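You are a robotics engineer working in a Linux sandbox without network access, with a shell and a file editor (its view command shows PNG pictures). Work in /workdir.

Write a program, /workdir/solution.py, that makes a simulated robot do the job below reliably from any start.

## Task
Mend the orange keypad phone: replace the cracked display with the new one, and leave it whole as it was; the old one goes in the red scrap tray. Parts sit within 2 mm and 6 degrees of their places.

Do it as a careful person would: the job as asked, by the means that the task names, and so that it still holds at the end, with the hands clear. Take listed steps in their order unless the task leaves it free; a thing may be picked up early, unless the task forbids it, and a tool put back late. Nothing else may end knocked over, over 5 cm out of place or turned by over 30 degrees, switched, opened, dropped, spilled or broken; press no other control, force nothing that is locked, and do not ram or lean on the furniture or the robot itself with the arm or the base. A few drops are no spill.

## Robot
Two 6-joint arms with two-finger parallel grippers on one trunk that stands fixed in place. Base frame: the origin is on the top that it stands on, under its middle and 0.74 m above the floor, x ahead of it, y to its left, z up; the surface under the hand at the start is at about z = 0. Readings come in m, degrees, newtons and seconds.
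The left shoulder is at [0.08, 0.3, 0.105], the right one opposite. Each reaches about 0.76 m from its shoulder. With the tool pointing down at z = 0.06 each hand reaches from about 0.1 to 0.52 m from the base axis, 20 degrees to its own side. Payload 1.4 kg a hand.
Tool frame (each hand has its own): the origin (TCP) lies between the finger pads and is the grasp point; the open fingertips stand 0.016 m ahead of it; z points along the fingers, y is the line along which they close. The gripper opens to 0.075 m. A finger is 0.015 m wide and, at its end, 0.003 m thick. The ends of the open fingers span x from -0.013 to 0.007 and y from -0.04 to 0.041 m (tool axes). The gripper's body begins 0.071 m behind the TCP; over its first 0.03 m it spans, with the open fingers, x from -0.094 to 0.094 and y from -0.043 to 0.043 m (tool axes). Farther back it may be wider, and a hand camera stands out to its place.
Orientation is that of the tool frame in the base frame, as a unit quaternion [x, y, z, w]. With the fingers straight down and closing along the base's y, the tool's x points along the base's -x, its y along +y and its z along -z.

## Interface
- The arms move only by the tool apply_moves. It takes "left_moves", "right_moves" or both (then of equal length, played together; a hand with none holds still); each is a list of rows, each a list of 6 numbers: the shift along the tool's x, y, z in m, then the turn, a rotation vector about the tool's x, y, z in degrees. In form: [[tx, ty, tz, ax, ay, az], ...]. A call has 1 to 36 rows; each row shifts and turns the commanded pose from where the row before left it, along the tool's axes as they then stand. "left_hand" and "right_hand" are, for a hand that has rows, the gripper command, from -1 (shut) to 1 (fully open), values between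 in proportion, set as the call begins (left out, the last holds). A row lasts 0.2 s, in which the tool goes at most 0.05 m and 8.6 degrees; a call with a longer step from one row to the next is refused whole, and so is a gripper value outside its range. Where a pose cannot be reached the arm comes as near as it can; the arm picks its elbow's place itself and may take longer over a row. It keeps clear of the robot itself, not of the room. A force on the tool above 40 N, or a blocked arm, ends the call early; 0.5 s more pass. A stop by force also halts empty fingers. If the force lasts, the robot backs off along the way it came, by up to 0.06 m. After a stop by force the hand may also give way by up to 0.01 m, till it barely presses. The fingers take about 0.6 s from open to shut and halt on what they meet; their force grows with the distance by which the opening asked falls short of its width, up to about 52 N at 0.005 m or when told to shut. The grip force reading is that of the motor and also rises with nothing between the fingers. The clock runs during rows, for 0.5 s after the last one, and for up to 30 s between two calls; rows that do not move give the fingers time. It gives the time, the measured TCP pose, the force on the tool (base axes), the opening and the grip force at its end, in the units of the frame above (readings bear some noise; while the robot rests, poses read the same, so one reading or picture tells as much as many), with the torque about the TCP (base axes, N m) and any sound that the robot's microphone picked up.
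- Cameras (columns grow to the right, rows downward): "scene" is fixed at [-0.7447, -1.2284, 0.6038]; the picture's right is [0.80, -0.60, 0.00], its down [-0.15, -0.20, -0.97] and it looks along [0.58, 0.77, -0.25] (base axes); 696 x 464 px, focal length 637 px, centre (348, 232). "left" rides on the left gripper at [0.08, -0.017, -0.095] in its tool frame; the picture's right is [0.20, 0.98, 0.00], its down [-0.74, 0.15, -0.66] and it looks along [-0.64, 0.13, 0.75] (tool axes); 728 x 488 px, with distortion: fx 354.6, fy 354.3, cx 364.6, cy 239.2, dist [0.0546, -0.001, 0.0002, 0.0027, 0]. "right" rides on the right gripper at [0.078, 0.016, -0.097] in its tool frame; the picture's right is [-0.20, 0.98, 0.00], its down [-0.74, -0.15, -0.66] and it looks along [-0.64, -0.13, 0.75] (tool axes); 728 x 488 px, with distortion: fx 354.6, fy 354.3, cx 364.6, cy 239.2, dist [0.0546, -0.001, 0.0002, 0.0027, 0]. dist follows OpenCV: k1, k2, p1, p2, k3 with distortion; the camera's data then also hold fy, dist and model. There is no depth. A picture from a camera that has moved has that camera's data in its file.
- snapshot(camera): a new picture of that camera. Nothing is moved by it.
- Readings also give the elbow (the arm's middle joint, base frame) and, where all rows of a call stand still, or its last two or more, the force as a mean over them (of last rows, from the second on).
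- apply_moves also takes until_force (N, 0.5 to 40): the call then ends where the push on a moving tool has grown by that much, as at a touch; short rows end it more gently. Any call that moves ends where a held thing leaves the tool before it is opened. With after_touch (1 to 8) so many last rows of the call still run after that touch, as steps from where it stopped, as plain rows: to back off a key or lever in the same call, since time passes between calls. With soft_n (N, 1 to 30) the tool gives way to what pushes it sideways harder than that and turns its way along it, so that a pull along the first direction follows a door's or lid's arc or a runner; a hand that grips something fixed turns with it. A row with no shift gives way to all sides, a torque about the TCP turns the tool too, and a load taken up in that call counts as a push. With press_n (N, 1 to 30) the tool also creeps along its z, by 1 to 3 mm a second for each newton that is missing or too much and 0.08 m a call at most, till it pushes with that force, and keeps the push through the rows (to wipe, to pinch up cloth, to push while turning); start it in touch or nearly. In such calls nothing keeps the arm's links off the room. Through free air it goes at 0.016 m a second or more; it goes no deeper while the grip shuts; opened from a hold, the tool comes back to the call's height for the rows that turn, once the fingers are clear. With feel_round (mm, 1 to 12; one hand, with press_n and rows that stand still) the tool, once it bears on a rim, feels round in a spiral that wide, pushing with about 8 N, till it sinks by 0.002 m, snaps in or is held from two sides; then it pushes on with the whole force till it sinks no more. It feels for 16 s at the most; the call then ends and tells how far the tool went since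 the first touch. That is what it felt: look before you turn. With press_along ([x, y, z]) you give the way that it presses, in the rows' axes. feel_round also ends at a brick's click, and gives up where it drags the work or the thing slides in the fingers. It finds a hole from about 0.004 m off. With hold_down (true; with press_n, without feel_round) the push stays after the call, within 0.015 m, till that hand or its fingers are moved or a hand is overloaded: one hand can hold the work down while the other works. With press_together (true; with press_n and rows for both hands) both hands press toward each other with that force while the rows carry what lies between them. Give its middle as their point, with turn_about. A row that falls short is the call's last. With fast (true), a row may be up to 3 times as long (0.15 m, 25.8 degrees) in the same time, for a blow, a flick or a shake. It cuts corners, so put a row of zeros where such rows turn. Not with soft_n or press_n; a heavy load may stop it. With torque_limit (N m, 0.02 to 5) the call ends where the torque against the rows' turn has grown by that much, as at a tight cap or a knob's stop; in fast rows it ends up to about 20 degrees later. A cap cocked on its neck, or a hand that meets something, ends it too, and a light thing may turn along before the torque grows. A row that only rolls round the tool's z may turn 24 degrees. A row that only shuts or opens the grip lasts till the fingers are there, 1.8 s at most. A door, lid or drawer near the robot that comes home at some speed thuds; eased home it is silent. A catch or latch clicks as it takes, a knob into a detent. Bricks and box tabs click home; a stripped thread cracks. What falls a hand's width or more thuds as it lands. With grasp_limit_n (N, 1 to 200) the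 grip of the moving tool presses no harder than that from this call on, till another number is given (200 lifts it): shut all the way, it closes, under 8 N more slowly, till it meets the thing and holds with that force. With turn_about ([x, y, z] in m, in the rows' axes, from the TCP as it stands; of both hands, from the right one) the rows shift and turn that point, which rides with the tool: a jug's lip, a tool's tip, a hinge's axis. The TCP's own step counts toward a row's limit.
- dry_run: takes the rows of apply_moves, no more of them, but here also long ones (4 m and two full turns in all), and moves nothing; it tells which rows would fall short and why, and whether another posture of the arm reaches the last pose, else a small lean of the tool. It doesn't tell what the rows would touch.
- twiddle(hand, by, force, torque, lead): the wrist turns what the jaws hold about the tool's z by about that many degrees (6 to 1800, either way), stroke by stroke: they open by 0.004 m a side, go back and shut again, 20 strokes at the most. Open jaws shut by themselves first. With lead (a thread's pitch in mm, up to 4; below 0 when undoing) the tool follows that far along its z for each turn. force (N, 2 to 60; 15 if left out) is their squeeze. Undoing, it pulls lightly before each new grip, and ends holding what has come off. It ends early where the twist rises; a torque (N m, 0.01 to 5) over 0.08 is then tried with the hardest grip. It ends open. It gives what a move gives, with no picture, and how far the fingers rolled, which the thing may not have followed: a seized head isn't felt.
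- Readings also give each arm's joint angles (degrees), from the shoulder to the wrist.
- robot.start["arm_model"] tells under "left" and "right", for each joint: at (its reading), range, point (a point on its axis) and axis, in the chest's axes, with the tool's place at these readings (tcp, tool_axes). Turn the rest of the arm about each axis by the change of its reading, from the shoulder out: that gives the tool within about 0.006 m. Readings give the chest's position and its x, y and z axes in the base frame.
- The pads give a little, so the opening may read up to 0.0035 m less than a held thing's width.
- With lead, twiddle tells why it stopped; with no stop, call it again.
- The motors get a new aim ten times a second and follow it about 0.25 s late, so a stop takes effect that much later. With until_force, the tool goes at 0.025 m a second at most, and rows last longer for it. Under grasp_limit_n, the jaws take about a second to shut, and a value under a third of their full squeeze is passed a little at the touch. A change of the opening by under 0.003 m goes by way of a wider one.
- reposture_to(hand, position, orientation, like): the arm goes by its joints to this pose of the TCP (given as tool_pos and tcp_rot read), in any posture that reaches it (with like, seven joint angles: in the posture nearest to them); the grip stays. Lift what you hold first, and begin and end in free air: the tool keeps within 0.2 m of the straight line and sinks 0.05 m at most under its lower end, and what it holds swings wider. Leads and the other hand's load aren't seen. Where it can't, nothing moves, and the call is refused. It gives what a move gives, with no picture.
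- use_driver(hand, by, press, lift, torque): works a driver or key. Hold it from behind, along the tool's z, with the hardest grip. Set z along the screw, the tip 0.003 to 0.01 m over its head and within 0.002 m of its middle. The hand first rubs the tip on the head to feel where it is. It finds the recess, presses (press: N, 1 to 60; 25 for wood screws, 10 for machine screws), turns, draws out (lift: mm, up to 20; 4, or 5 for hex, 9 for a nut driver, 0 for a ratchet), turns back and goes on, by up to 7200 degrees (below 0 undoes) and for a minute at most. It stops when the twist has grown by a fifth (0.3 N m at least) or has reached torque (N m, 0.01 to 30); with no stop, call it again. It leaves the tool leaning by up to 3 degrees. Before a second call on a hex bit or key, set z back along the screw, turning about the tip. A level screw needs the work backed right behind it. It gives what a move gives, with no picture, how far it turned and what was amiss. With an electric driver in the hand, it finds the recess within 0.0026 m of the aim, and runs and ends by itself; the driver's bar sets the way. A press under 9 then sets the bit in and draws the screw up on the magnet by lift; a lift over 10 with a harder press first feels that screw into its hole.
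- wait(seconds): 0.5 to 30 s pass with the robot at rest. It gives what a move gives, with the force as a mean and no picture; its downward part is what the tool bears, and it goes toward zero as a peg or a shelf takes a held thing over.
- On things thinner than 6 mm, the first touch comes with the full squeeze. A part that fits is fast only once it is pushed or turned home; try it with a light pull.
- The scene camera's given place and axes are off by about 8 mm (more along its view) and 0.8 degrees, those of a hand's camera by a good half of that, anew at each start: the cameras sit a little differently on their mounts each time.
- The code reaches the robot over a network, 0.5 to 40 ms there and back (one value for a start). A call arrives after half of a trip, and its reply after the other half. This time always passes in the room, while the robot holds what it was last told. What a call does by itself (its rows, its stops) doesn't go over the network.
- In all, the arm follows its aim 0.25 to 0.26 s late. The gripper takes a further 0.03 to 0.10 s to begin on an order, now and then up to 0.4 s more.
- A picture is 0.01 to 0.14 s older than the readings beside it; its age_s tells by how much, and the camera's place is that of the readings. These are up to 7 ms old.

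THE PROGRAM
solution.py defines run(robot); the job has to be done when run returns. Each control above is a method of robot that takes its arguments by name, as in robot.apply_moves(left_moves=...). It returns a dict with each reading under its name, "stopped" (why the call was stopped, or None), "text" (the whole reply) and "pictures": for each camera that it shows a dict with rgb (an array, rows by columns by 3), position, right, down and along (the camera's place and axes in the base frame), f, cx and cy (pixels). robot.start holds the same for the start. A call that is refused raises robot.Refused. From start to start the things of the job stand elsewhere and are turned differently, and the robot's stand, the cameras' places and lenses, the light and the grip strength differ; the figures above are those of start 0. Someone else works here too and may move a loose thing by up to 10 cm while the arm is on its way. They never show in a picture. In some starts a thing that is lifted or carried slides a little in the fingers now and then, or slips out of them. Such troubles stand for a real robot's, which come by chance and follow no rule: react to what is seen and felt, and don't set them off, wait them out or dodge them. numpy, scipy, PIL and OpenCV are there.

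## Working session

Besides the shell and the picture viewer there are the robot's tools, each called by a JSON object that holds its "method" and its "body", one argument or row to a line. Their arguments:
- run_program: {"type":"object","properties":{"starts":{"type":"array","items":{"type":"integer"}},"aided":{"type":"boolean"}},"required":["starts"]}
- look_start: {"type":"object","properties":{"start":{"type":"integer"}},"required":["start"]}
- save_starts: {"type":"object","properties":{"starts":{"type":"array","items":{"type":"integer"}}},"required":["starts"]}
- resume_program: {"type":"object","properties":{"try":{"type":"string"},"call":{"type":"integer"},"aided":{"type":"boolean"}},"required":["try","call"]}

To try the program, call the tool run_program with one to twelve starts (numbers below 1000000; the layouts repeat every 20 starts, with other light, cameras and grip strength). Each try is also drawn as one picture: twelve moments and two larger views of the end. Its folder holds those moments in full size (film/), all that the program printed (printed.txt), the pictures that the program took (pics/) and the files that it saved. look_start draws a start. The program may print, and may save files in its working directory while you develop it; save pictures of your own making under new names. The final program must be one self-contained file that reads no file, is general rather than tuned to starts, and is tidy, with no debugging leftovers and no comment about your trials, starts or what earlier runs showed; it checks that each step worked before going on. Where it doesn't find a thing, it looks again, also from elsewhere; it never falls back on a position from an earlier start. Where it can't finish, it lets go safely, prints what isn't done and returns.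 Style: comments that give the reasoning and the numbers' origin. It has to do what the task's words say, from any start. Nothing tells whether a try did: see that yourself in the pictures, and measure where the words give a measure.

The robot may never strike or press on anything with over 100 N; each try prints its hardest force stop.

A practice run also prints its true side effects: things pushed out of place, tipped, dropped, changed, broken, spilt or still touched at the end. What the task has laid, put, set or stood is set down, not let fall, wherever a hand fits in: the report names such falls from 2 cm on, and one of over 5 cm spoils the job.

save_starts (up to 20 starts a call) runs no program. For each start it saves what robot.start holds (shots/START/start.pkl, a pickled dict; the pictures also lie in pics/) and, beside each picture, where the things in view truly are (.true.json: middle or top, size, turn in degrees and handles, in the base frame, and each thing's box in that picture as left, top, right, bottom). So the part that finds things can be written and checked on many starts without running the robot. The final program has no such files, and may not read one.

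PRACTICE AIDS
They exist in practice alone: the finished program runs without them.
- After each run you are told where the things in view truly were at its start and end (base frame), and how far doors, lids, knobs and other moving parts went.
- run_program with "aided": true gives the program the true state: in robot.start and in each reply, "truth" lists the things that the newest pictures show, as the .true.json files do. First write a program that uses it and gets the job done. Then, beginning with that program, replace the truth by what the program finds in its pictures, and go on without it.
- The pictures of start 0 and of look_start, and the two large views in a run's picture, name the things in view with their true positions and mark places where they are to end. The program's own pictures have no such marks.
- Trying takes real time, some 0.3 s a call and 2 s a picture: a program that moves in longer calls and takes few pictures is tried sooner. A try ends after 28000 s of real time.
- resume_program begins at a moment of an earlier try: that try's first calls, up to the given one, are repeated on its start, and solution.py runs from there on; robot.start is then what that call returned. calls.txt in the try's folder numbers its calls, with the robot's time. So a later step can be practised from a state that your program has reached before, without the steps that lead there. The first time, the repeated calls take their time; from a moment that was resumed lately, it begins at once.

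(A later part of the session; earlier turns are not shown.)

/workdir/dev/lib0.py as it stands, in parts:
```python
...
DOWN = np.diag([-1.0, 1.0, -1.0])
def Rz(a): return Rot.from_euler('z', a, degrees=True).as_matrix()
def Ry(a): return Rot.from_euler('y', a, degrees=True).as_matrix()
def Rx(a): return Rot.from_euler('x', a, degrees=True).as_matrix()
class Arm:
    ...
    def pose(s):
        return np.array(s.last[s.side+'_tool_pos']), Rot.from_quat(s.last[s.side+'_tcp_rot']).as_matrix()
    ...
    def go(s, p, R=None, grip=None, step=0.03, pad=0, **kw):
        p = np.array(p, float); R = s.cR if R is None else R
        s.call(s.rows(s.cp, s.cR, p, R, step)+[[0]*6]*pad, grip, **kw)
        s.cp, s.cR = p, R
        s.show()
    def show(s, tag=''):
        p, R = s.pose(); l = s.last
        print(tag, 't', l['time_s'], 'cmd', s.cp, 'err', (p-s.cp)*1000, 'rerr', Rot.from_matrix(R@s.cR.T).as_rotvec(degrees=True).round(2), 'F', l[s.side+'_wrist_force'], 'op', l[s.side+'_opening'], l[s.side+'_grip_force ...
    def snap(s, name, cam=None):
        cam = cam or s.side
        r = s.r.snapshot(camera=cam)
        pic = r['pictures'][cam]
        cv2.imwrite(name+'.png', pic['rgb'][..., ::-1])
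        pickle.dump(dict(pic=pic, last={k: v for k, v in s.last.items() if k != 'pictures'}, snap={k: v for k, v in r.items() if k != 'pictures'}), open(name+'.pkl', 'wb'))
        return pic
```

{"method": "run_program", "body": {
  "starts": [2],
  "aided": true
}}

```text
start 2: the program ran to its end; ended at 23 s after 25 calls; force stops 1, the hardest at 45 N; side effects: none; picture: runs/002_start2/film.png
truly, at the start (base frame, m): new display middle [0.165, 0.096, 0.016], turned -107.0 degrees; white key mat middle [0.234, 0.188, 0.038], turned -90.0 degrees; green keypad phone body middle [0.258, 0.188, 0.031], turned -90.0 degrees; orange front cover middle [0.258, 0.188, 0.036], turned -90.0 degrees; cracked display middle [0.282, 0.188, 0.036], turned -90.0 degrees; scrap tray top [0.328, 0.038, 0.004], turned -90.0 degrees; phone rebuild leaflet middle [0.527, -0.352, 0.133], turned -90.0 degrees; keypad phone leaflet middle [0.538, 0.23, 0.133], turned -90.0 degrees; stripped grey chassis middle [0.273, -0.352, 0.027], turned -90.0 degrees; beige parts board middle [0.258, 0.348, 0.007], turned -90.0 degrees; teal logic board middle [0.313, -0.141, 0.016], turned -90.0 degrees; white parts board middle [0.273, -0.187, 0.007], turned -90.0 degrees; square camera module middle [0.259, -0.179, 0.018], turned -90.0 degrees; blue earphone socket middle [0.259, -0.131, 0.017], turned -90.0 degrees; green port board middle [0.213, -0.145, 0.016], turned -90.0 degrees; grey parts board middle [0.273, -0.517, 0.009], turned -90.0 degrees
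truly, at the end (base frame, m): new display middle [0.165, 0.096, 0.016], turned -107.0 degrees; white key mat middle [0.234, 0.234, 0.019], turned -90.0 degrees; green keypad phone body middle [0.258, 0.231, 0.012], turned -90.0 degrees; steel display retainer middle [0.279, 0.233, 0.018], turned -90.0 degrees; orange front cover middle [0.258, 0.233, 0.017], turned -90.0 degrees; cracked display middle [0.282, 0.233, 0.017], turned -90.0 degrees; scrap tray top [0.328, 0.038, 0.004], turned -90.0 degrees; black spares board middle [0.165, 0.096, 0.007], turned -107.0 degrees; phone rebuild leaflet middle [0.527, -0.352, 0.133], turned -90.0 degrees; red scrap tray middle [0.328, 0.038, 0.01], turned -90.0 degrees; stripped grey chassis middle [0.273, -0.352, 0.027], turned -90.0 degrees; teal logic board middle [0.313, -0.141, 0.016], turned -90.0 degrees; white parts board middle [0.273, -0.187, 0.007], turned -90.0 degrees; square camera module middle [0.259, -0.179, 0.018], turned -90.0 degrees; beige parts board middle [0.258, 0.348, 0.007], turned -90.0 degrees; blue earphone socket middle [0.259, -0.131, 0.017], turned -90.0 degrees
ight_elbow', "left joints allow a turn about the tool's z of", 'chest position', 'chest axes', 'truth', 'pictures']) dict_keys([])
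 t 2.3 cmd [0.33 0.23 0.25] err [ 46.1  43.1 -90.1] rerr [-0.25  0.19  0.07] F [3.7, -0.3, 2.7] op 0.0749 0.0 None
 t 3.6 cmd [0.3  0.16 0.22] err [ 46.4  42.  -88.6] rerr [-0.37  0.2  -0.36] F [2.0, -0.3, 1.9] op 0.0749 0.0 None
 t 5.0 cmd [0.36 0.1  0.25] err [ 42.   44.9 -89.3] rerr [ 0.25  0.48 -0.21] F [-6.0, 2.3, -3.8] op 0.0749 0.0 None
 t 7.0 cmd [0.36 0.28 0.25] err [ 44.8  45.7 -91.7] rerr [0.09 0.71 0.24] F [-3.2, 0.2, -2.0] op 0.0749 0.0 None
 t 8.8 cmd [0.26  0.188 0.15 ] err [ 43.8  43.4 -88.5] rerr [0.11 0.46 0.23] F [2.8, -0.4, 0.4] op 0.0749 0.1 None
 t 9.9 cmd [0.29  0.188 0.1  ] err [ 19.   42.6 -47.4] rerr [-2.41  4.24 -0.46] F [-4.3, 5.2, 26.7] op 0.0746 0.1 None
 t 10.8 cmd [0.29  0.188 0.07 ] err [  9.5  41.5 -12.3] rerr [-4.36  6.53 -0.57] F [-0.1, 0.8, 2.3] op 0.0749 0.0 stopped in row 1 (left hand): the force on the tool passed its limit at 45 N (the readings are from after the stop); the commanded pose is now the measured one
 t 13.0 cmd [0.29  0.188 0.07 ] err [ 18.5  40.9 -18.1] rerr [-3.67  4.81 -0.57] F [1.4, -0.7, 0.8] op 0.0 43.0 None
 t 14.7 cmd [0.26  0.188 0.09 ] err [ 24.6  43.4 -23.8] rerr [-3.11 -3.64 -0.34] F [-1.2, -0.1, -0.2] op 0.0744 0.0 None
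 t 17.9 cmd [0.26  0.188 0.08 ] err [ 26.6  42.4 -24.4] rerr [-3.37 -3.12 -0.32] F [1.7, 0.0, -0.6] op 0.0744 0.0 None
 t 20.9 cmd [0.28  0.348 0.08 ] err [ 24.5  41.1 -31.9] rerr [-3.1  -3.32 -0.11] F [-4.8, -0.7, -1.1] op 0.0744 0.0 None
 t 23.3 cmd [0.2   0.096 0.08 ] err [ 24.1  43.1 -23.8] rerr [-3.23 -3.15  0.06] F [1.6, 0.8, 1.1] op 0.0744 0.1 None
time_s: 23.3
left_tool_pos: [0.2241, 0.1391, 0.0562]
left_tcp_rot: [0.173, 0.984, -0.023, 0.032]
left_wrist_force: [1.6, 0.8, 1.1]
left_moment: [-0.02, 0.02, -0.07]
left_opening: 0.0744
left_grip_force: 0.1
left_joint angles: [40.3, -2.3, 0.0, 122.2, 55.7, 89.6, 20.4]
left_elbow: [0.067, 0.294, 0.3689]
right_tool_pos: [0.3972, -0.2975, 0.1211]
right_tcp_rot: [0.005, 1.0, 0.001, -0.015]
right_wrist_force: [0.8, 0.2, 0.8]
right_moment: [-0.01, 0.01, -0.04]
right_opening: 0.0749
right_grip_force: 0.1
right_joint angles: [0.3, 26.3, 0.0, 73.3, 82.1, 89.9, 0.9]
right_elbow: [0.1969, -0.2989, 0.342]
left joints allow a turn about the tool's z of: [150.0, -100.0]
chest position: [-0.0, -0.0002, 0.1049]
chest axes: [[1.0, 0.0, 0.0], [0.0, 1.0, 0.0], [0.0, 0.0, 1.0]]
stops so far: 1, the hardest at 45 N
```

```bash
cd /workdir; ls runs/002_start2 runs/002_start2/*/; head -c 3500 runs/002_start2/printed.txt; head -8 runs/002_start2/calls.txt
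```

```text
runs/002_start2:
a_leaf1.pkl
a_leaf1.png
a_leaf2.pkl
a_leaf2.png
a_leaf3.pkl
a_leaf3.png
a_leaf4.pkl
a_leaf4.png
a_ph1.pkl
a_ph1.png
a_ph2.pkl
a_ph2.png
a_ph3.pkl
a_ph3.png
a_ph4.pkl
a_ph4.png
a_ph5.pkl
a_ph5.png
a_ph6.pkl
a_ph6.png
a_ph7.pkl
a_ph7.png
a_ph8.pkl
a_ph8.png
calls.txt
film
film.png
pics
printed.txt
solution.py

runs/002_start2/film/:
00_0s.png
01_0s.png
02_5s.png
03_5s.png
04_11s.png
05_11s.png
06_18s.png
07_18s.png
08_23s.png
09_23s.png
10_23s.png
11_23s.png

runs/002_start2/pics/:
000_left.json
000_left.png
000_right.json
000_right.png
000_scene.json
000_scene.png
003_left.json
003_left.png
005_left.json
005_left.png
007_left.json
007_left.png
010_left.json
010_left.png
012_left.json
012_left.png
014_left.json
014_left.png
017_left.json
017_left.png
019_left.json
019_left.png
021_left.json
021_left.png
024_left.json
024_left.png
026_left.json
026_left.png
029_left.json
029_left.png
['Refused', 'start']
dict_keys(['new display', 'white key mat', 'green keypad phone body', 'orange front cover', 'cracked display', 'scrap tray', 'phone rebuild leaflet', 'keypad phone leaflet', 'stripped grey chassis', 'beige parts board', 'teal logic board', 'white parts board', 'square camera module', 'blue earphone socket', 'green port board', 'grey parts board'])
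 t 1.2 cmd [0.33 0.23 0.25] err [ 46.5  44.  -90.7] rerr [-0.11  0.46 -0.11] F [2.7, 0.7, 0.7] op 0.0749 0.0 None
time_s: 1.2
left_tool_pos: [0.3765, 0.274, 0.1593]
left_tcp_rot: [0.001, 1.0, -0.001, -0.004]
left_wrist_force: [2.7, 0.7, 0.7]
left_moment: [0.03, -0.01, -0.01]
left_opening: 0.0749
left_grip_force: 0.0
left_joint angles: [4.1, 21.2, 0.0, 71.6, 87.6, 89.9, 4.0]
left_elbow: [0.1751, 0.2919, 0.3509]
left hand out of reach, approached as far as the arm can: row 3 (row 3: joint 4 at its end (1 is at the shoulder); short by 0.028 m and 0.0 degrees)
right_tool_pos: [0.3972, -0.2972, 0.1211]
right_tcp_rot: [0.004, 1.0, 0.001, -0.015]
right_wrist_force: [0.2, -0.2, -0.1]
right_moment: [0.0, 0.01, -0.01]
right_opening: 0.0749
right_grip_force: 0.1
right_joint angles: [0.3, 26.3, 0.0, 73.3, 82.1, 89.9, 0.9]
right_elbow: [0.1969, -0.2989, 0.342]
left joints allow a turn about the tool's z of: [130.0, -120.0]
chest position: [-0.0, -0.0002, 0.1049]
chest axes: [[1.0, 0.0, 0.0], [0.0, 1.0, 0.0], [0.0, 0.0, 1.0]]
dict_keys(['stopped', 'text', 'time_s', 'left_tool_pos', 'left_tcp_rot', 'left_wrist_force', 'left_moment', 'left_opening', 'left_grip_force', 'left_joint angles', 'left_elbow', 'left hand out of reach, approached as far as the arm can', 'right_tool_pos', 'right_tcp_rot', 'right_wrist_force', 'right_moment', 'right_opening', 'right_grip_force', 'right_joint angles', 'right_elbow', "left joints allow a turn about the tool's z of", 'chest position', 'chest axes', 'truth', 'pictures']) dict_keys([])
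 t 2.3 cmd [0.33 0.23 0.25] err [ 46.1  43.1 -90.1] rerr [-0.25  0.19  0.07] F [3.7, -0.3, 2.7] op 0.0749 0.0 None
 t 3.6 cmd [0.3  0.16 0.22] err [ 46.4  42.  -88.6] rerr [-0.37  0.2  -0.36] F [2.0, -0.3, 1.9] op 0.0749 0.0 None
 t 5.0 cmd [0.36 0.1  0.25] err [ 42.   44.9 -89.3] rerr [ 0.25  0.48 -0.21] F [-6.0, 2.3, -3.8] op 0.0749 0.0 None
 t 7.0 cmd [0.36 0.28 0.25] err [ 44.8  45.7 -91.7] rerr [0.09 0.71 0.24] F [-3.2, 0.2, -2.0] op 0.0749 0.0 None
 t 8.8 cmd [0.26  0.188 0.15 ] err [ 43.8  43.4 -88.5] rerr [0.11 0.46 0.23] F [2.8, -0.4, 0.4] op 0.0749 0.1 None
 t 9.9 cmd [0.29  0.188 0.1  ] err [ 19.   42.6 -47.4] rerr [-2.41  4.24 -0.46] F [-4.3, 5.2, 26.7] op 0.0746 0.1 None
 t 10.8 cmd [0.29  0.188 0.07 ] err [  9.5  41.5 -12.3] rerr [-4.36  6.53 -0.57] F [-0.1, 0.8, 2.3] op 0.0749 0.0 stopped in row 1 (left hand): the force on the tool passed its limit at 45 N (the readings are from after the stop); the commanded pose is now the measured one
 t 13.0 cmd [0.29  0.188 0.07 ] err [ 18.5  40.9 -18.1] rerr [-3.67  4.81 -0.57] F [1.4, -0.7, 0.8] op 0.0 43.0 None
 t 14.7 cmd [0.26  0.188 0.09 ] err [ 24.6  43.4 -23.8] rerr [-3.11 -3.64 -0.34] F [-1.2, -0.1, -0.2] op 0.0744 0.0 None
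 t 17.9 cmd [0.26  0.188 0.08 ] err [ 26.6  42.4 -24.4] rerr [-3.37 -3.12 -0.32] F [1.7, 0.0, -0.6] op 0.0744 0.0 None
 t 20.9 cmd [0.28  0.348 0.08 ] err [ 24.5  41.1 -31.9] rerr [-3.1  -3.32 -0.11] F [-4.8, -0.7, -1.1] op 0.0744 0.0 None
 t 23.3 cmd [0.2   0.096 0.08 ] err [ 24.1  43.1 -23.8] rerr [-3.23 -3.15  0.06] F [1.6, 0.8, 1.1] op 0.0744 0.1 None
time_s: 23.3
left_tool_pos: [0.2241,1 1.2 s apply_moves
2 2.3 s apply_moves
3 2.4 s snapshot
4 3.6 s apply_moves
5 3.6 s snapshot
6 5.0 s apply_moves
7 5.0 s snapshot
8 7.0 s apply_moves
```

```bash
cd /workdir; cat > dev/mont.py <<'EOF'
import sys, cv2, numpy as np
out, cols, scale, rot = sys.argv[1], int(sys.argv[2]), float(sys.argv[3]), int(sys.argv[4])
ims=[]
for f in sys.argv[5:]:
    i=cv2.imread(f)
    if rot: i=cv2.rotate(i,cv2.ROTATE_180)
    i=cv2.resize(i,None,fx=scale,fy=scale,interpolation=cv2.INTER_CUBIC if scale>1 else cv2.INTER_AREA)
    cv2.putText(i,f.split('/')[-1][:-4],(4,14),0,0.5,(0,255,255),1)
    ims.append(i)
h=max(i.shape[0] for i in ims); w=max(i.shape[1] for i in ims)
ims=[cv2.copyMakeBorder(i,0,h-i.shape[0],0,w-i.shape[1],cv2.BORDER_CONSTANT) for i in ims]
while len(ims)%cols: ims.append(np.zeros_like(ims[0]))
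cv2.imwrite(out,np.vstack([np.hstack(ims[r:r+cols]) for r in range(0,len(ims),cols)]))
EOF
R=runs/002_start2; python3 dev/mont.py v/m.jpg 2 1.1 1 $R/a_leaf1.png $R/a_leaf2.png $R/a_leaf3.png $R/a_leaf4.png
```

```text
(no output)
```

View /workdir/v/m.jpg

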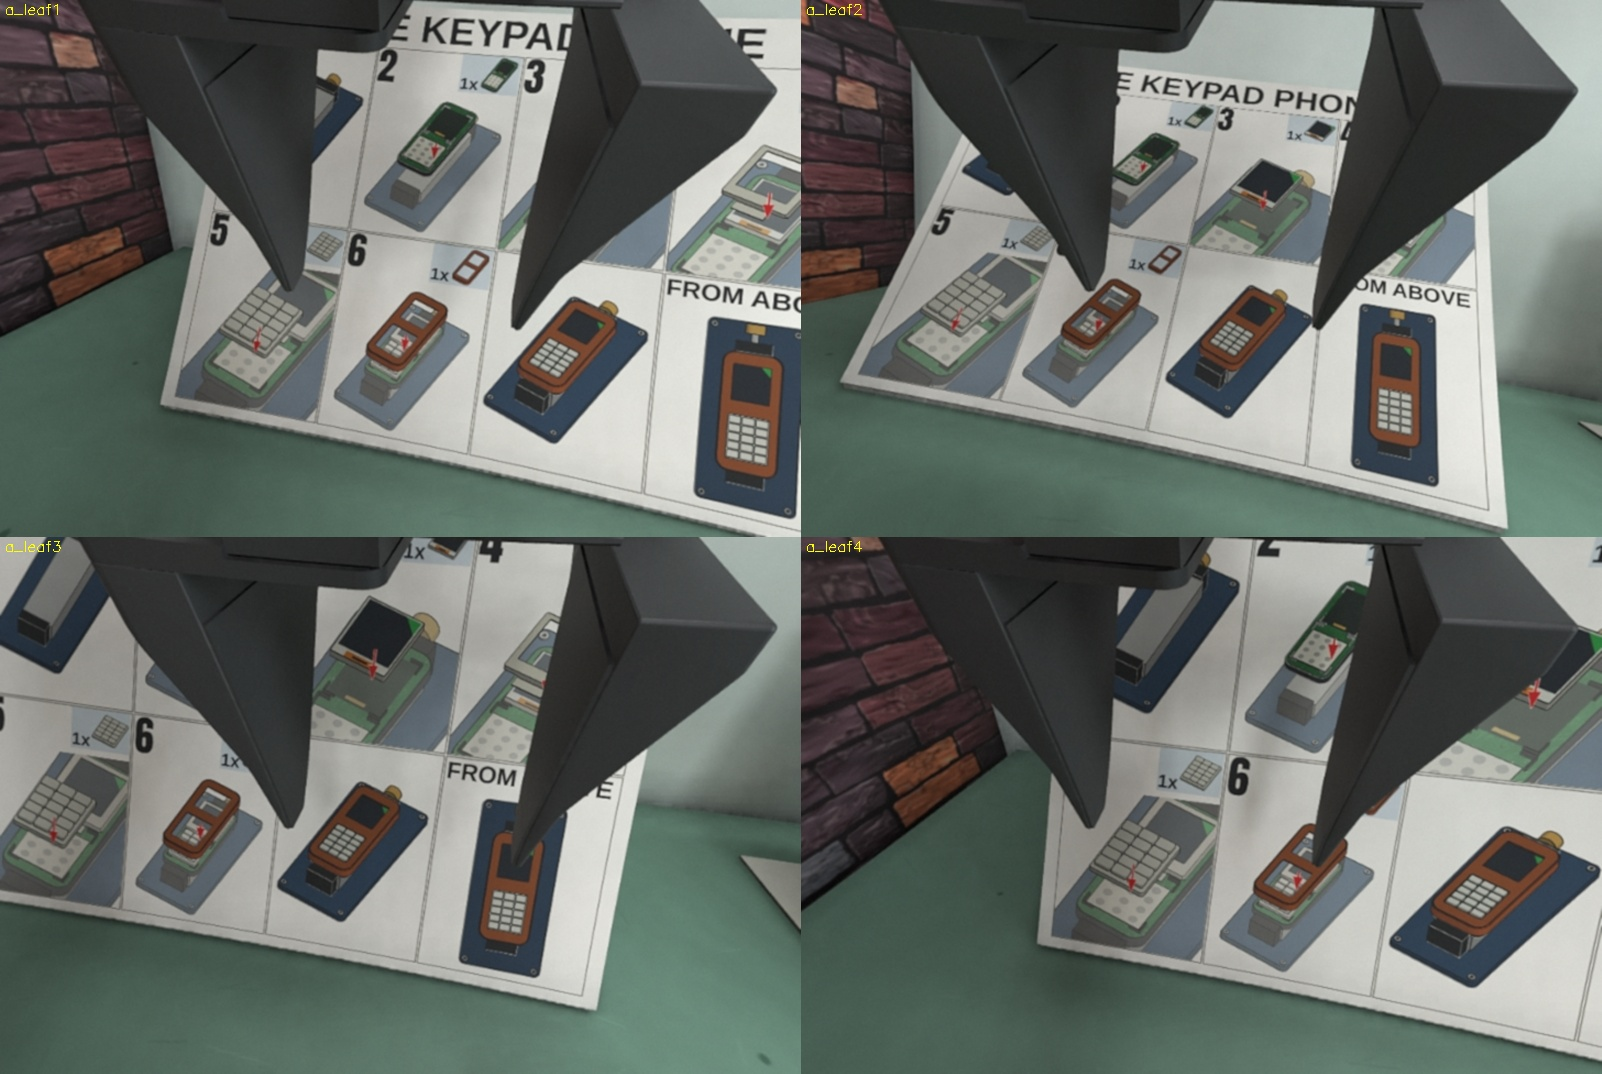

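```bash
cd /workdir; cat > dev/e1.py <<'EOF'
def run(robot):
    A = Arm(robot)
    A.go([0.33, 0.22, 0.12], DOWN)
    A.go([0.26, 0.188, 0.12], DOWN); A.snap('a_ph1')
    A.go([0.29, 0.188, 0.085], DOWN); A.snap('a_ph2')
    A.go([0.29, 0.188, 0.085], DOWN, grip=-1, pad=4); A.snap('a_ph4')
    A.go([0.30, 0.188, 0.085], Ry(35)@DOWN, grip=1); A.snap('a_ph5')
    A.go([0.26, 0.22, 0.08], Rz(80)@DOWN); A.snap('a_ph6')
    A.go([0.26, 0.26, 0.05], Rz(90)@Ry(-25)@DOWN); A.snap('a_ph6b')
    A.go([0.28, 0.348, 0.07], DOWN); A.snap('a_ph7')
    A.go([0.22, 0.2, 0.10], DOWN)
    A.go([0.20, 0.086, 0.06], Rz(-20)@DOWN); A.snap('a_ph8')
    A.go([0.17, 0.14, 0.05], Rz(70)@DOWN); A.snap('a_ph9')
    print(A.last['text'])
EOF
python3 - <<'EOF'
s=open('/workdir/dev/lib0.py').read()
s=s.replace("""        s.cp, s.cR = p, R
        s.show()""","""        s.cp, s.cR = p, R
        s.show()
        if s.last['stopped'] or any('out of reach' in k for k in s.last):
            print([ (k,v) for k,v in s.last.items() if 'out of reach' in k]); s.cp, s.cR = s.pose()""")
open('/workdir/dev/lib0.py','w').write(s)
EOF
cat dev/lib0.py dev/e1.py > solution.py
```

```text
(no output)
```

{"method": "run_program", "body": {
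  "starts": [2],
  "aided": true
}}

```text
start 2: the program ran to its end; ended at 22 s after 20 calls; force stops 0; side effects: none; picture: runs/003_start2/film.png
truly, at the start (base frame, m): new display middle [0.165, 0.096, 0.016], turned -107.0 degrees; white key mat middle [0.234, 0.188, 0.038], turned -90.0 degrees; green keypad phone body middle [0.258, 0.188, 0.031], turned -90.0 degrees; orange front cover middle [0.258, 0.188, 0.036], turned -90.0 degrees; cracked display middle [0.282, 0.188, 0.036], turned -90.0 degrees; scrap tray top [0.328, 0.038, 0.004], turned -90.0 degrees; phone rebuild leaflet middle [0.527, -0.352, 0.133], turned -90.0 degrees; keypad phone leaflet middle [0.538, 0.23, 0.133], turned -90.0 degrees; stripped grey chassis middle [0.273, -0.352, 0.027], turned -90.0 degrees; beige parts board middle [0.258, 0.348, 0.007], turned -90.0 degrees; teal logic board middle [0.313, -0.141, 0.016], turned -90.0 degrees; white parts board middle [0.273, -0.187, 0.007], turned -90.0 degrees; square camera module middle [0.259, -0.179, 0.018], turned -90.0 degrees; blue earphone socket middle [0.259, -0.131, 0.017], turned -90.0 degrees; green port board middle [0.213, -0.145, 0.016], turned -90.0 degrees; grey parts board middle [0.273, -0.517, 0.009], turned -90.0 degrees
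truly, at the end (base frame, m): new display middle [0.165, 0.096, 0.016], turned -107.0 degrees; white key mat middle [0.234, 0.188, 0.038], turned -90.0 degrees; green keypad phone body middle [0.258, 0.188, 0.031], turned -90.0 degrees; orange front cover middle [0.258, 0.188, 0.036], turned -90.0 degrees; cracked display middle [0.282, 0.188, 0.036], turned -90.0 degrees; scrap tray top [0.328, 0.038, 0.004], turned -90.0 degrees; black spares board middle [0.165, 0.096, 0.007], turned -107.0 degrees; phone rebuild leaflet middle [0.527, -0.352, 0.133], turned -90.0 degrees; stripped grey chassis middle [0.273, -0.352, 0.027], turned -90.0 degrees; red scrap tray middle [0.328, 0.038, 0.01], turned -90.0 degrees; teal logic board middle [0.313, -0.141, 0.016], turned -90.0 degrees; white parts board middle [0.273, -0.187, 0.007], turned -90.0 degrees; square camera module middle [0.259, -0.179, 0.018], turned -90.0 degrees; blue earphone socket middle [0.259, -0.131, 0.017], turned -90.0 degrees; beige parts board middle [0.258, 0.348, 0.007], turned -90.0 degrees; green port board middle [0.213, -0.145, 0.016], turned -90.0 degrees
 t 1.4 cmd [0.33 0.22 0.12] err [ 2.  -0.2  0.9] rerr [ 0.    0.23 -0.34] F [3.2, 0.3, 0.9] op 0.0749 0.0 None
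 t 2.5 cmd [0.26  0.188 0.12 ] err [ 1.4 -1.1 -0.2] rerr [-0.23  0.23 -0.23] F [2.7, -0.9, 1.5] op 0.0749 0.0 None
 t 3.6 cmd [0.29  0.188 0.085] err [-0.4 -1.4  1.4] rerr [-0.23  0.11 -0.11] F [-3.9, 0.4, -0.9] op 0.0749 0.1 None
 t 5.6 cmd [0.29  0.188 0.085] err [-0.1 -0.1 -0.8] rerr [-0.11  0.   -0.11] F [1.0, 0.1, -0.4] op 0.0 39.2 None
 t 7.0 cmd [0.3   0.188 0.085] err [-3.6  0.6 -0.2] rerr [  0.33 -10.76  -0.1 ] F [-1.6, 0.9, 1.6] op 0.0744 0.0 None
[('left hand out of reach, approached as far as the arm can', 'row 4 (row 4: joint 4 at its end (1 is at the shoulder); short by 0.001 m and 4.0 degrees)')]
 t 10.1 cmd [0.26 0.22 0.08] err [ 1.  -0.5  0.7] rerr [-0.63  0.22 -0.23] F [0.9, -0.2, 0.2] op 0.0744 0.1 None
 t 11.5 cmd [0.26 0.26 0.05] err [ 0.1 -1.8 -0.5] rerr [-0.5  -0.16 -0.04] F [-1.0, -0.4, -0.4] op 0.0744 0.1 None
 t 14.9 cmd [0.28  0.348 0.07 ] err [-1.4 -1.9 -0.9] rerr [-0.23  0.34  0.  ] F [-2.4, 0.0, -0.4] op 0.0744 0.0 None
 t 16.7 cmd [0.22 0.2  0.1 ] err [ 0.1 -1.3 -1.5] rerr [-0.57  0.23 -0.11] F [-0.5, 1.0, -1.3] op 0.0744 0.1 None
 t 18.3 cmd [0.2   0.086 0.06 ] err [ 0.1  0.2 -0.1] rerr [-0.26  0.51  0.42] F [-3.1, 2.9, -0.5] op 0.0744 0.1 None
 t 21.5 cmd [0.17 0.14 0.05] err [ 1.5 -2.3  0.2] rerr [-0.45  0.24 -0.2 ] F [1.4, 0.2, 0.5] op 0.0744 0.1 None
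time_s: 21.5
left_tool_pos: [0.1715, 0.1377, 0.0502]
left_tcp_rot: [-0.572, 0.82, -0.002, -0.004]
left_wrist_force: [1.4, 0.2, 0.5]
left_moment: [-0.01, 0.01, -0.01]
left_opening: 0.0744
left_grip_force: 0.1
left_joint angles: [43.3, -19.8, 0.0, 138.1, 61.6, 89.5, 113.1]
left_elbow: [0.0089, 0.3478, 0.353]
right_tool_pos: [0.3972, -0.2973, 0.1211]
right_tcp_rot: [0.004, 1.0, 0.001, -0.015]
right_wrist_force: [-0.6, 0.7, 0.0]
right_moment: [-0.01, -0.05, -0.02]
right_opening: 0.0749
right_grip_force: 0.1
right_joint angles: [0.3, 26.3, 0.0, 73.3, 82.1, 89.9, 0.9]
right_elbow: [0.1969, -0.2989, 0.342]
left joints allow a turn about the tool's z of: [250.0, 0.0]
chest position: [-0.0, -0.0002, 0.1049]
chest axes: [[1.0, 0.0, 0.0], [0.0, 1.0, 0.0], [0.0, 0.0, 1.0]]
```

```bash
cd /workdir; R=runs/003_start2; python3 dev/mont.py v/m.jpg 2 1.25 1 $R/a_ph1.png $R/a_ph2.png $R/a_ph4.png $R/a_ph5.png;  python3 dev/mont.py v/m2.jpg 2 1.25 1 $R/a_ph6.png $R/a_ph6b.png $R/a_ph7.png $R/a_ph8.png
```

```text
(no output)
```

View /workdir/v/m.jpg

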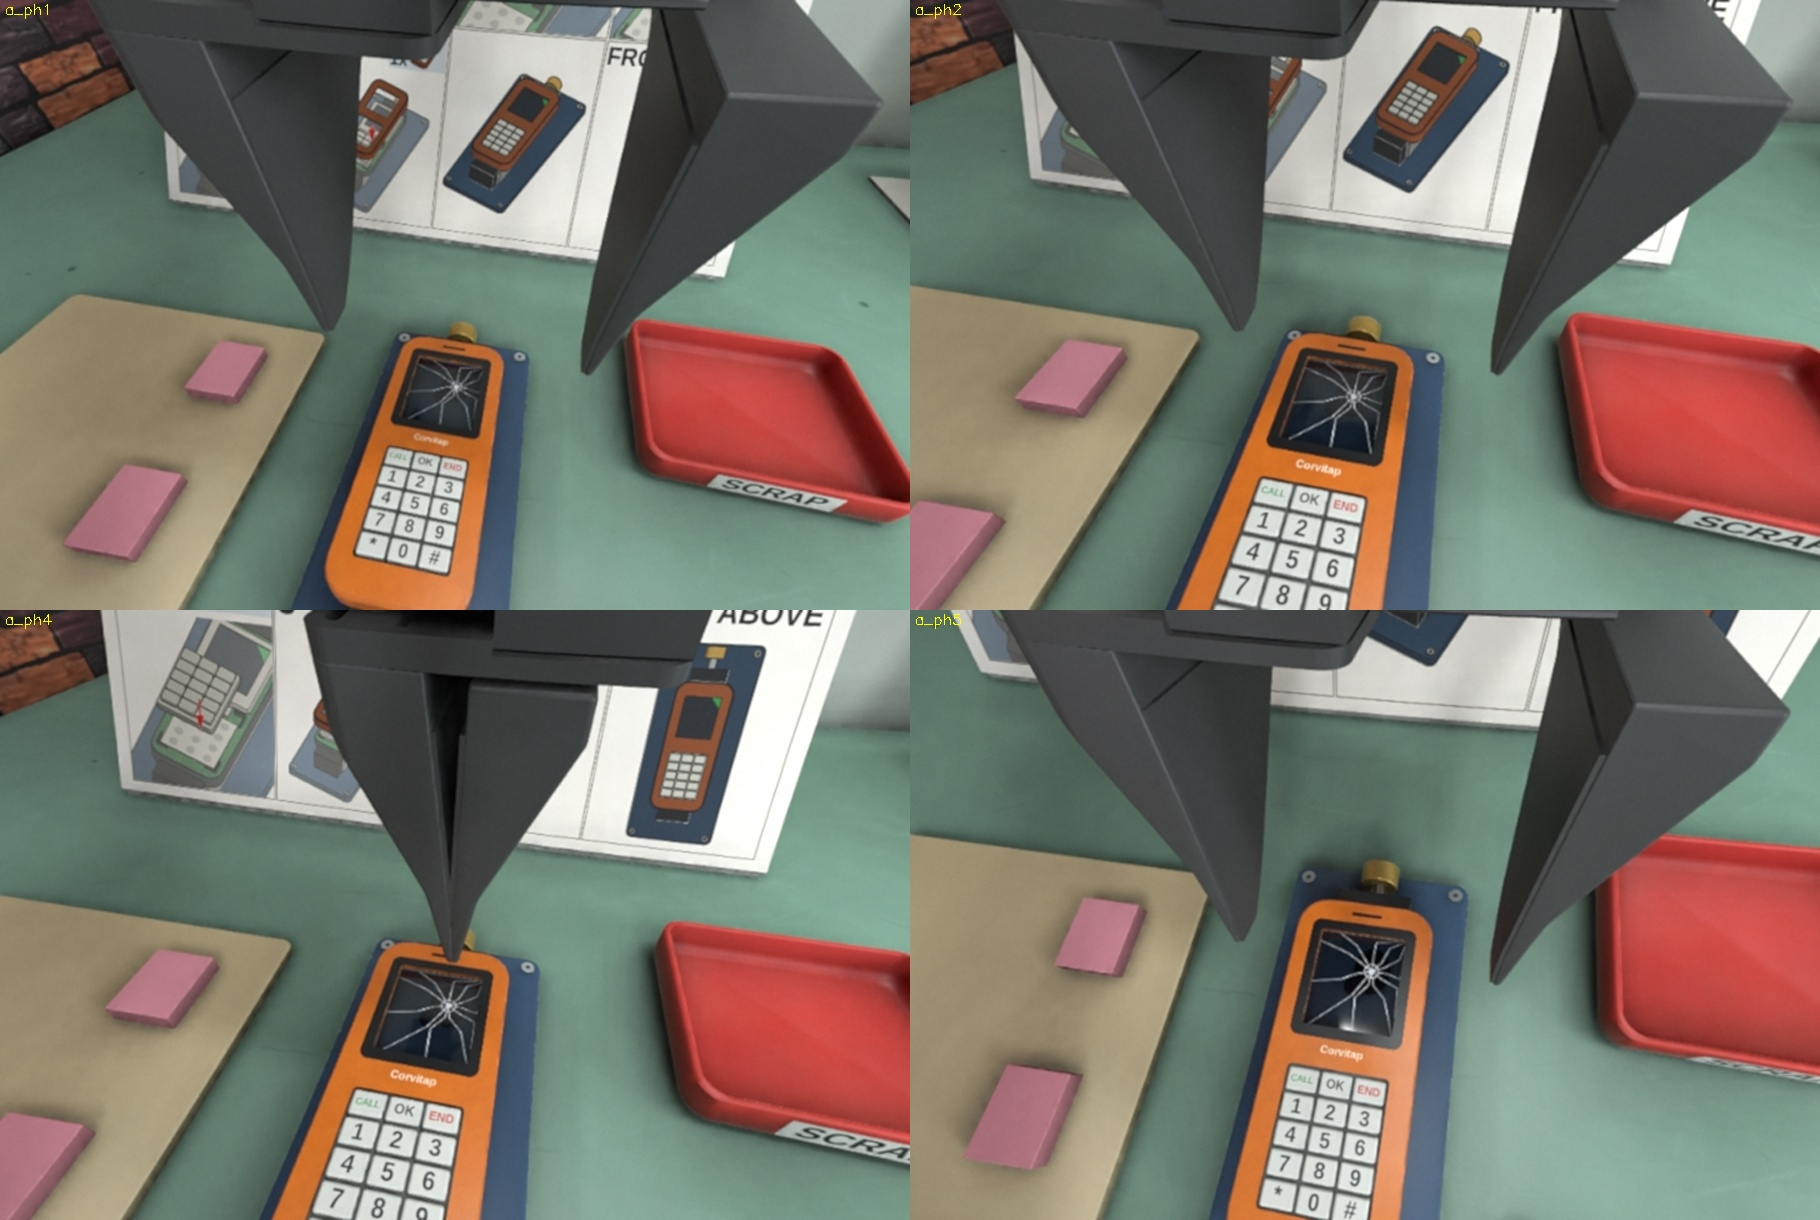

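View /workdir/v/m2.jpg

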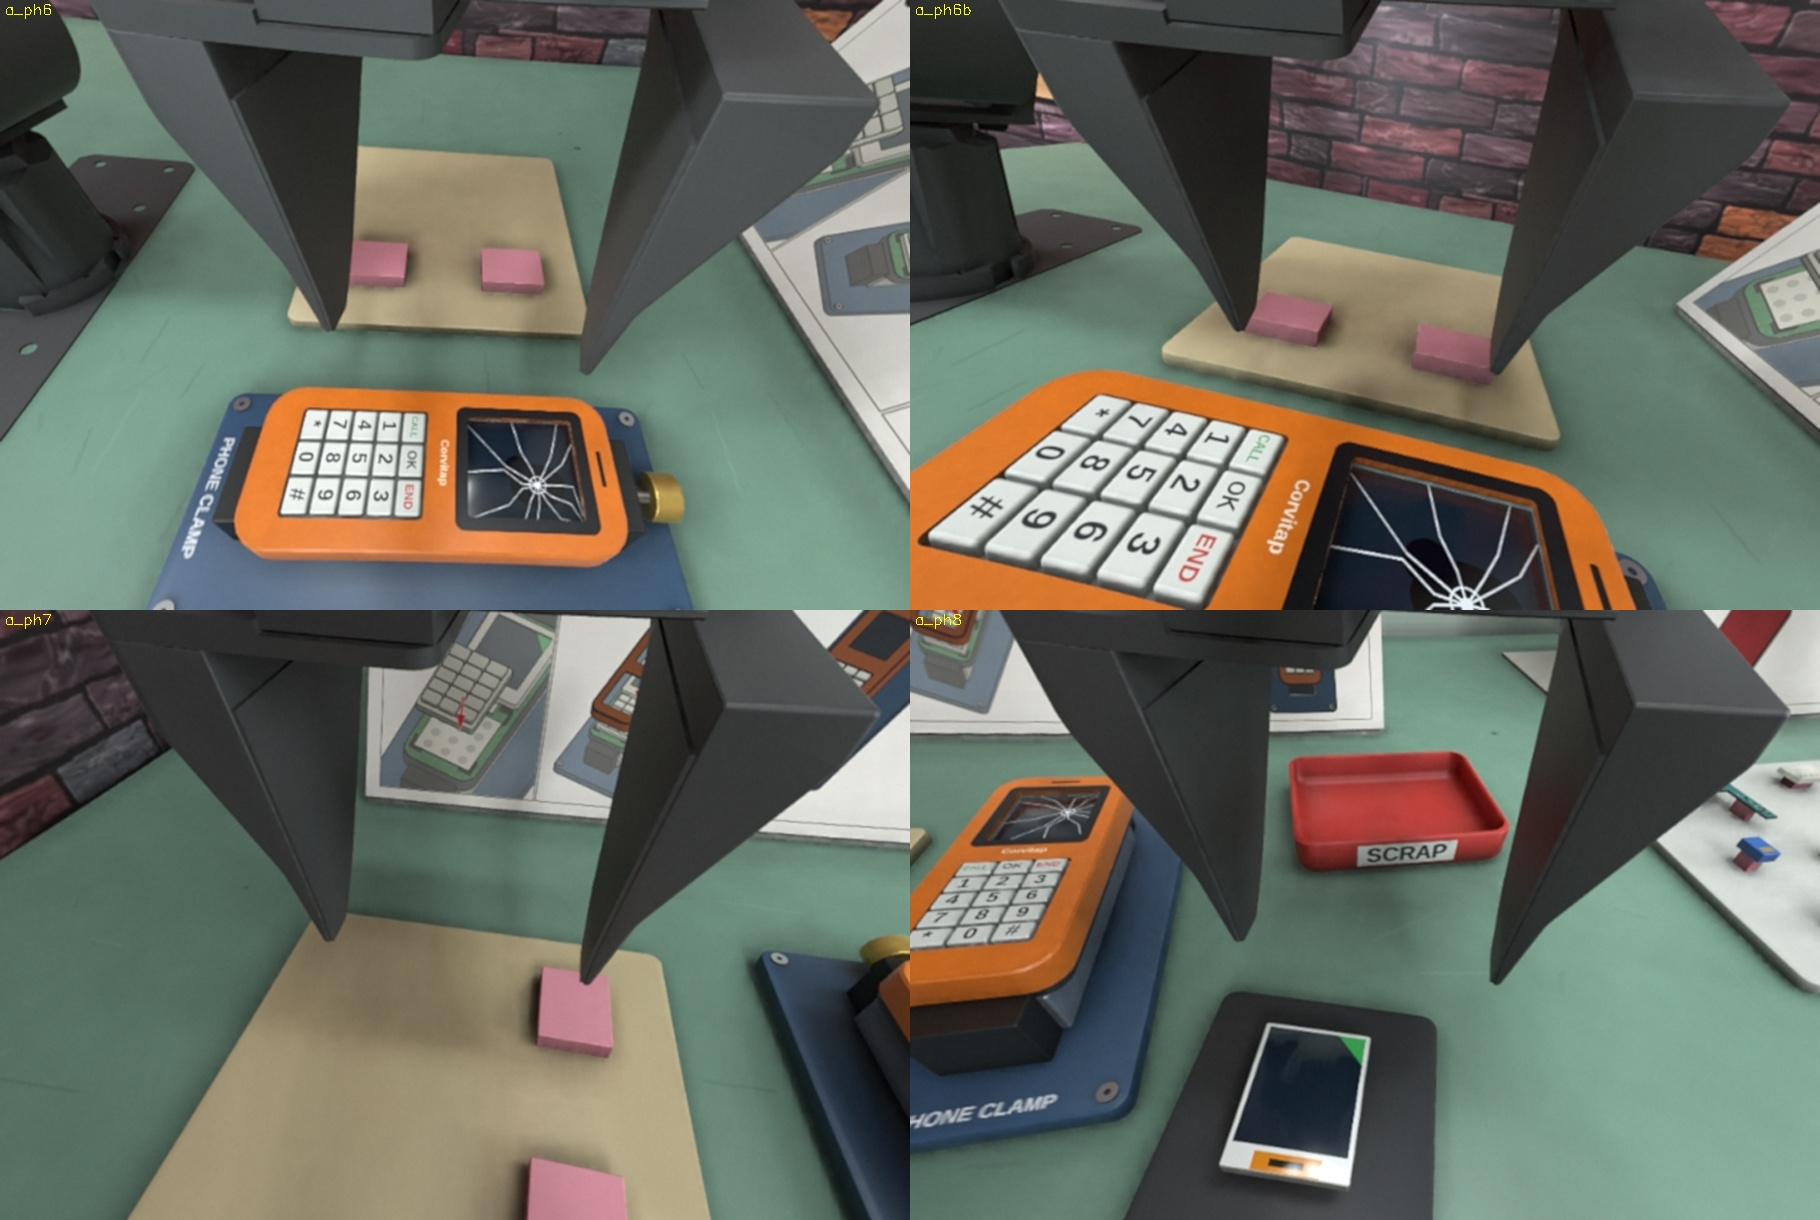

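```bash
cd /workdir; cat > dev/kin.py <<'EOF'
class Kin:
    def __init__(s, start, side='left'):
        m = start['arm_model'][side]
        s.use = [0, 1, 3, 4, 5, 6]
        s.at = np.array(m['at'])[s.use]; s.range = np.array(m['range'])[s.use]
        s.point = np.array(m['point'])[s.use] + np.array(start['chest position'])
        s.axis = np.array(m['axis'])[s.use]; s.axis /= np.linalg.norm(s.axis, axis=1)[:, None]
        s.tcp = np.array(m['tcp']) + np.array(start['chest position'])
        s.R0 = Rot.from_matrix(np.array(m['tool_axes']).T).as_matrix()
    def fk(s, q):
        R, t = np.eye(3), np.zeros(3); ax, pt = [], []
        for a, p, d in zip(s.axis, s.point, q - s.at):
            ax.append(R@a); pt.append(R@p+t)
            Q = Rot.from_rotvec(a*d, degrees=True).as_matrix()
            R, t = R@Q, R@(p-Q@p)+t
        p = R@s.tcp+t
        J = np.array([np.r_[np.cross(a, p-o), a] for a, o in zip(ax, pt)]).T
        return p, R@s.R0, J
    def ik(s, p, R, q0=None):
        q = s.at.copy() if q0 is None else np.array(q0, float)
        for i in range(60):
            pp, RR, J = s.fk(q)
            e = np.r_[p-pp, Rot.from_matrix(R@RR.T).as_rotvec()]
            if np.abs(e).max() < 1e-5: break
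            d = np.degrees(np.linalg.solve(J.T@J+1e-6*np.eye(6), J.T@e))
            q += d*min(1, 15/np.abs(d).max())
        return q, np.abs(e).max() < 1e-4 and (q > s.range[:, 0]).all() and (q < s.range[:, 1]).all()
EOF
cat > /tmp/t.py <<'EOF'
exec(open('dev/lib0.py').read()); exec(open('dev/kin.py').read())
st=pickle.load(open('shots/2/start.pkl','rb')); K=Kin(st)
print(K.fk(np.array([43.3, -19.8, 138.1, 61.6, 89.5, 113.1]))[0], [0.1715, 0.1377, 0.0502])
for r in [0.1,0.12,0.15,0.2,0.25,0.3,0.35,0.4,0.45]:
    zs=[z for z in np.arange(0.0,0.3,0.01) if K.ik(np.array([0.06+r,0.3,z]),DOWN)[1]]
    print(r, zs[:1],zs[-1:], K.ik(np.array([0.06+r,0.3,0.05]),DOWN)[0].round(0))
EOF
python3 /tmp/t.py; sed -n 1,3p runs/003_start2/printed.txt; python3 -c "
import pickle
d=pickle.load(open('runs/003_start2/a_ph2.pkl','rb'))
print(d['snap'].keys()); print(d['snap']['text'][:600])
for t in d['snap']['truth']: print(t)
" | cut -c1-250
```

```text
[0.1713 0.1374 0.0501] [0.1715, 0.1377, 0.0502]
0.1 [np.float64(0.0)] [np.float64(0.14)] [ -0. -28. 143.  65.  90.  -0.]
0.12 [np.float64(0.0)] [np.float64(0.15)] [ -0. -23. 140.  63.  90.  -0.]
0.15 [np.float64(0.0)] [np.float64(0.16)] [ -0. -15. 135.  60.  90.  -0.]
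0.2 [np.float64(0.0)] [np.float64(0.17)] [ -0.  -3. 125.  58.  90.  -0.]
0.25 [np.float64(0.0)] [np.float64(0.17)] [ -0.   7. 114.  59.  90.  -0.]
0.3 [np.float64(0.0)] [np.float64(0.16)] [ -0.  18. 101.  61.  90.  -0.]
0.35 [np.float64(0.0)] [np.float64(0.14)] [-0. 29. 86. 66. 90. -0.]
0.4 [np.float64(0.0)] [np.float64(0.11)] [-0. 41. 66. 73. 90. -0.]
0.45 [np.float64(0.0)] [np.float64(0.05)] [-0. 59. 33. 88. 90. -0.]
 t 1.4 cmd [0.33 0.22 0.12] err [ 2.  -0.2  0.9] rerr [ 0.    0.23 -0.34] F [3.2, 0.3, 0.9] op 0.0749 0.0 None
 t 2.5 cmd [0.26  0.188 0.12 ] err [ 1.4 -1.1 -0.2] rerr [-0.23  0.23 -0.23] F [2.7, -0.9, 1.5] op 0.0749 0.0 None
 t 3.6 cmd [0.29  0.188 0.085] err [-0.4 -1.4  1.4] rerr [-0.23  0.11 -0.11] F [-3.9, 0.4, -0.9] op 0.0749 0.1 None
dict_keys(['stopped', 'text', 'taken', 'truth'])
taken
{'name': 'new display', 'centre': [0.165, 0.096, 0.016], 'size': [0.034, 0.042, 0.004], 'yaw': -107.0, 'tilt': 0, 'foot_top_z': [0.014, 0.018]}
{'name': 'white key mat', 'centre': [0.234, 0.188, 0.038], 'size': [0.036, 0.044, 0.007], 'yaw': -90.0, 'tilt': 0, 'foot_top_z': [0.035, 0.042]}
{'name': 'green keypad phone body', 'centre': [0.258, 0.188, 0.031], 'size': [0.046, 0.108, 0.01], 'yaw': -90.0, 'tilt': 0, 'foot_top_z': [0.026, 0.037]}
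{'name': 'steel display retainer', 'centre': [0.279, 0.188, 0.037], 'size': [0.04, 0.053, 0.005], 'yaw': -90.0, 'tilt': 0, 'foot_top_z': [0.034, 0.039]}
{'name': 'orange front cover', 'centre': [0.258, 0.188, 0.036], 'size': [0.05, 0.112, 0.01], 'yaw': -90.0, 'tilt': 0, 'foot_top_z': [0.031, 0.041]}
{'name': 'cracked display', 'centre': [0.282, 0.188, 0.036], 'size': [0.034, 0.042, 0.004], 'yaw': -90.0, 'tilt': 0, 'foot_top_z': [0.034, 0.039]}
{'name': 'scrap tray', 'top': [0.328, 0.038, 0.004], 'size': [0.104, 0.084], 'yaw': -90.0}
{'name': 'phone rebuild leaflet', 'centre': [0.527, -0.352, 0.133], 'size': [0.42, 0.193, 0.265], 'yaw': -90.0, 'tilt': 0, 'foot_top_z': [0.0, 0.265]}
{'name': 'stripped grey chassis', 'centre': [0.273, -0.352, 0.027], 'size': [0.055, 0.115, 0.006], 'yaw': -90.0, 'tilt': 0, 'foot_top_z': [0.024, 0.03]}
{'name': 'red scrap tray', 'centre': [0.328, 0.038, 0.01], 'size': [0.11, 0.09, 0.02], 'yaw': -90.0, 'tilt': 0, 'foot_top_z': [0.0, 0.02]}
{'name': 'black spares board', 'centre': [0.165, 0.096, 0.007], 'size': [0.08, 0.08, 0.014], 'yaw': -107.0, 'tilt': 0, 'foot_top_z': [0.0, 0.014]}
{'name': 'beige parts board', 'centre': [0.258, 0.348, 0.007], 'size': [0.16, 0.15, 0.014], 'yaw': -90.0, 'tilt': 0, 'foot_top_z': [0.0, 0.014]}
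{'name': 'teal logic board', 'centre': [0.313, -0.141, 0.016], 'size': [0.049, 0.054, 0.004], 'yaw': -90.0, 'tilt': 0, 'foot_top_z': [0.014, 0.018]}
{'name': 'white parts board', 'centre': [0.273, -0.187, 0.007], 'size': [0.17, 0.17, 0.014], 'yaw': -90.0, 'tilt': 0, 'foot_top_z': [0.0, 0.014]}
{'name': 'square camera module', 'centre': [0.259, -0.179, 0.018], 'size': [0.012, 0.012, 0.008], 'yaw': -90.0, 'tilt': 0, 'foot_top_z': [0.014, 0.022]}
{'name': 'blue earphone socket', 'centre': [0.259, -0.131, 0.017], 'size': [0.009, 0.014, 0.005], 'yaw': -90.0, 'tilt': 0, 'foot_top_z': [0.014, 0.019]}
```

```bash
cd /workdir; cat > dev/e1.py <<'EOF'
CAM = np.array([0.08, -0.017, -0.095])
def view(A, K, name, target, yaw, tilt, dist=0.15, roll=0):
    R = Rz(yaw)@Ry(tilt)@Rx(roll)@DOWN
    d = R@np.array([-0.40, 0.10, 0.91]); d /= np.linalg.norm(d)
    p = np.array(target)-d*dist-R@CAM
    q, ok = K.ik(p, R, np.array(A.last['left_joint angles'])[K.use])
    if not ok or p[2] < 0.062: print(name, 'skip', p, q); return
    A.go(p, R, pad=2); A.snap(name)
def run(robot):
    A = Arm(robot); K = Kin(robot.start)
    ph = np.array([0.258, 0.188, 0.04])
    A.go([0.33, 0.22, 0.12], DOWN)
    view(A, K, 'p1', ph, 0, 0, 0.19)
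    view(A, K, 'p2', ph, 0, 20, 0.16)
    view(A, K, 'p3', ph, 35, 15, 0.16)
    view(A, K, 'p4', ph, 70, 25, 0.15)
    view(A, K, 'p5', ph, 70, -20, 0.19)
    view(A, K, 'p5b', ph+[0,0,-0.01], 80, -40, 0.19)
    A.go([0.28, 0.2, 0.12], DOWN)
    view(A, K, 'p6', ph, -50, 10, 0.17)
    view(A, K, 'p7', ph, -110, 25, 0.16)
    view(A, K, 'p8', ph, -110, -10, 0.19)
    A.go([0.28, 0.2, 0.12], DOWN)
    view(A, K, 'b1', [0.258, 0.33, 0.01], 0, 15, 0.22)
    view(A, K, 'b2', [0.258, 0.33, 0.01], 70, 20, 0.21)
    view(A, K, 'b3', [0.258, 0.31, 0.01], 70, -15, 0.19)
    A.go([0.26, 0.2, 0.12], DOWN)
    view(A, K, 'd1', [0.165, 0.096, 0.018], -17, 10, 0.165)
    view(A, K, 'd2', [0.165, 0.096, 0.018], 40, 25, 0.16)
    view(A, K, 'd3', [0.165, 0.096, 0.018], -70, -15, 0.19)
    A.go([0.26, 0.15, 0.11], DOWN)
    view(A, K, 't1', [0.328, 0.038, 0.01], 0, 0, 0.19)
    A.go([0.28, 0.19, 0.09], DOWN, pad=3)
    for d in ([0.5,0,0],[0.5,0,0],[0.5,0,0],[-0.5,0,0],[-0.5,0,0],[-1,0,0],[0,1,0],[0,-0.5,0],[0,-1,0],[0,0,-1],[0,0,-1],[0,0,1],[0,0,1]):
        A.go(A.cp+np.array(d)/1000)
    for i in range(3): A.go(A.cp, pad=3)
    for i in range(3):
        A.last = robot.wait(seconds=1.0); A.show('wait')
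EOF
cat dev/lib0.py dev/kin.py dev/e1.py > solution.py
```

```text
(no output)
```

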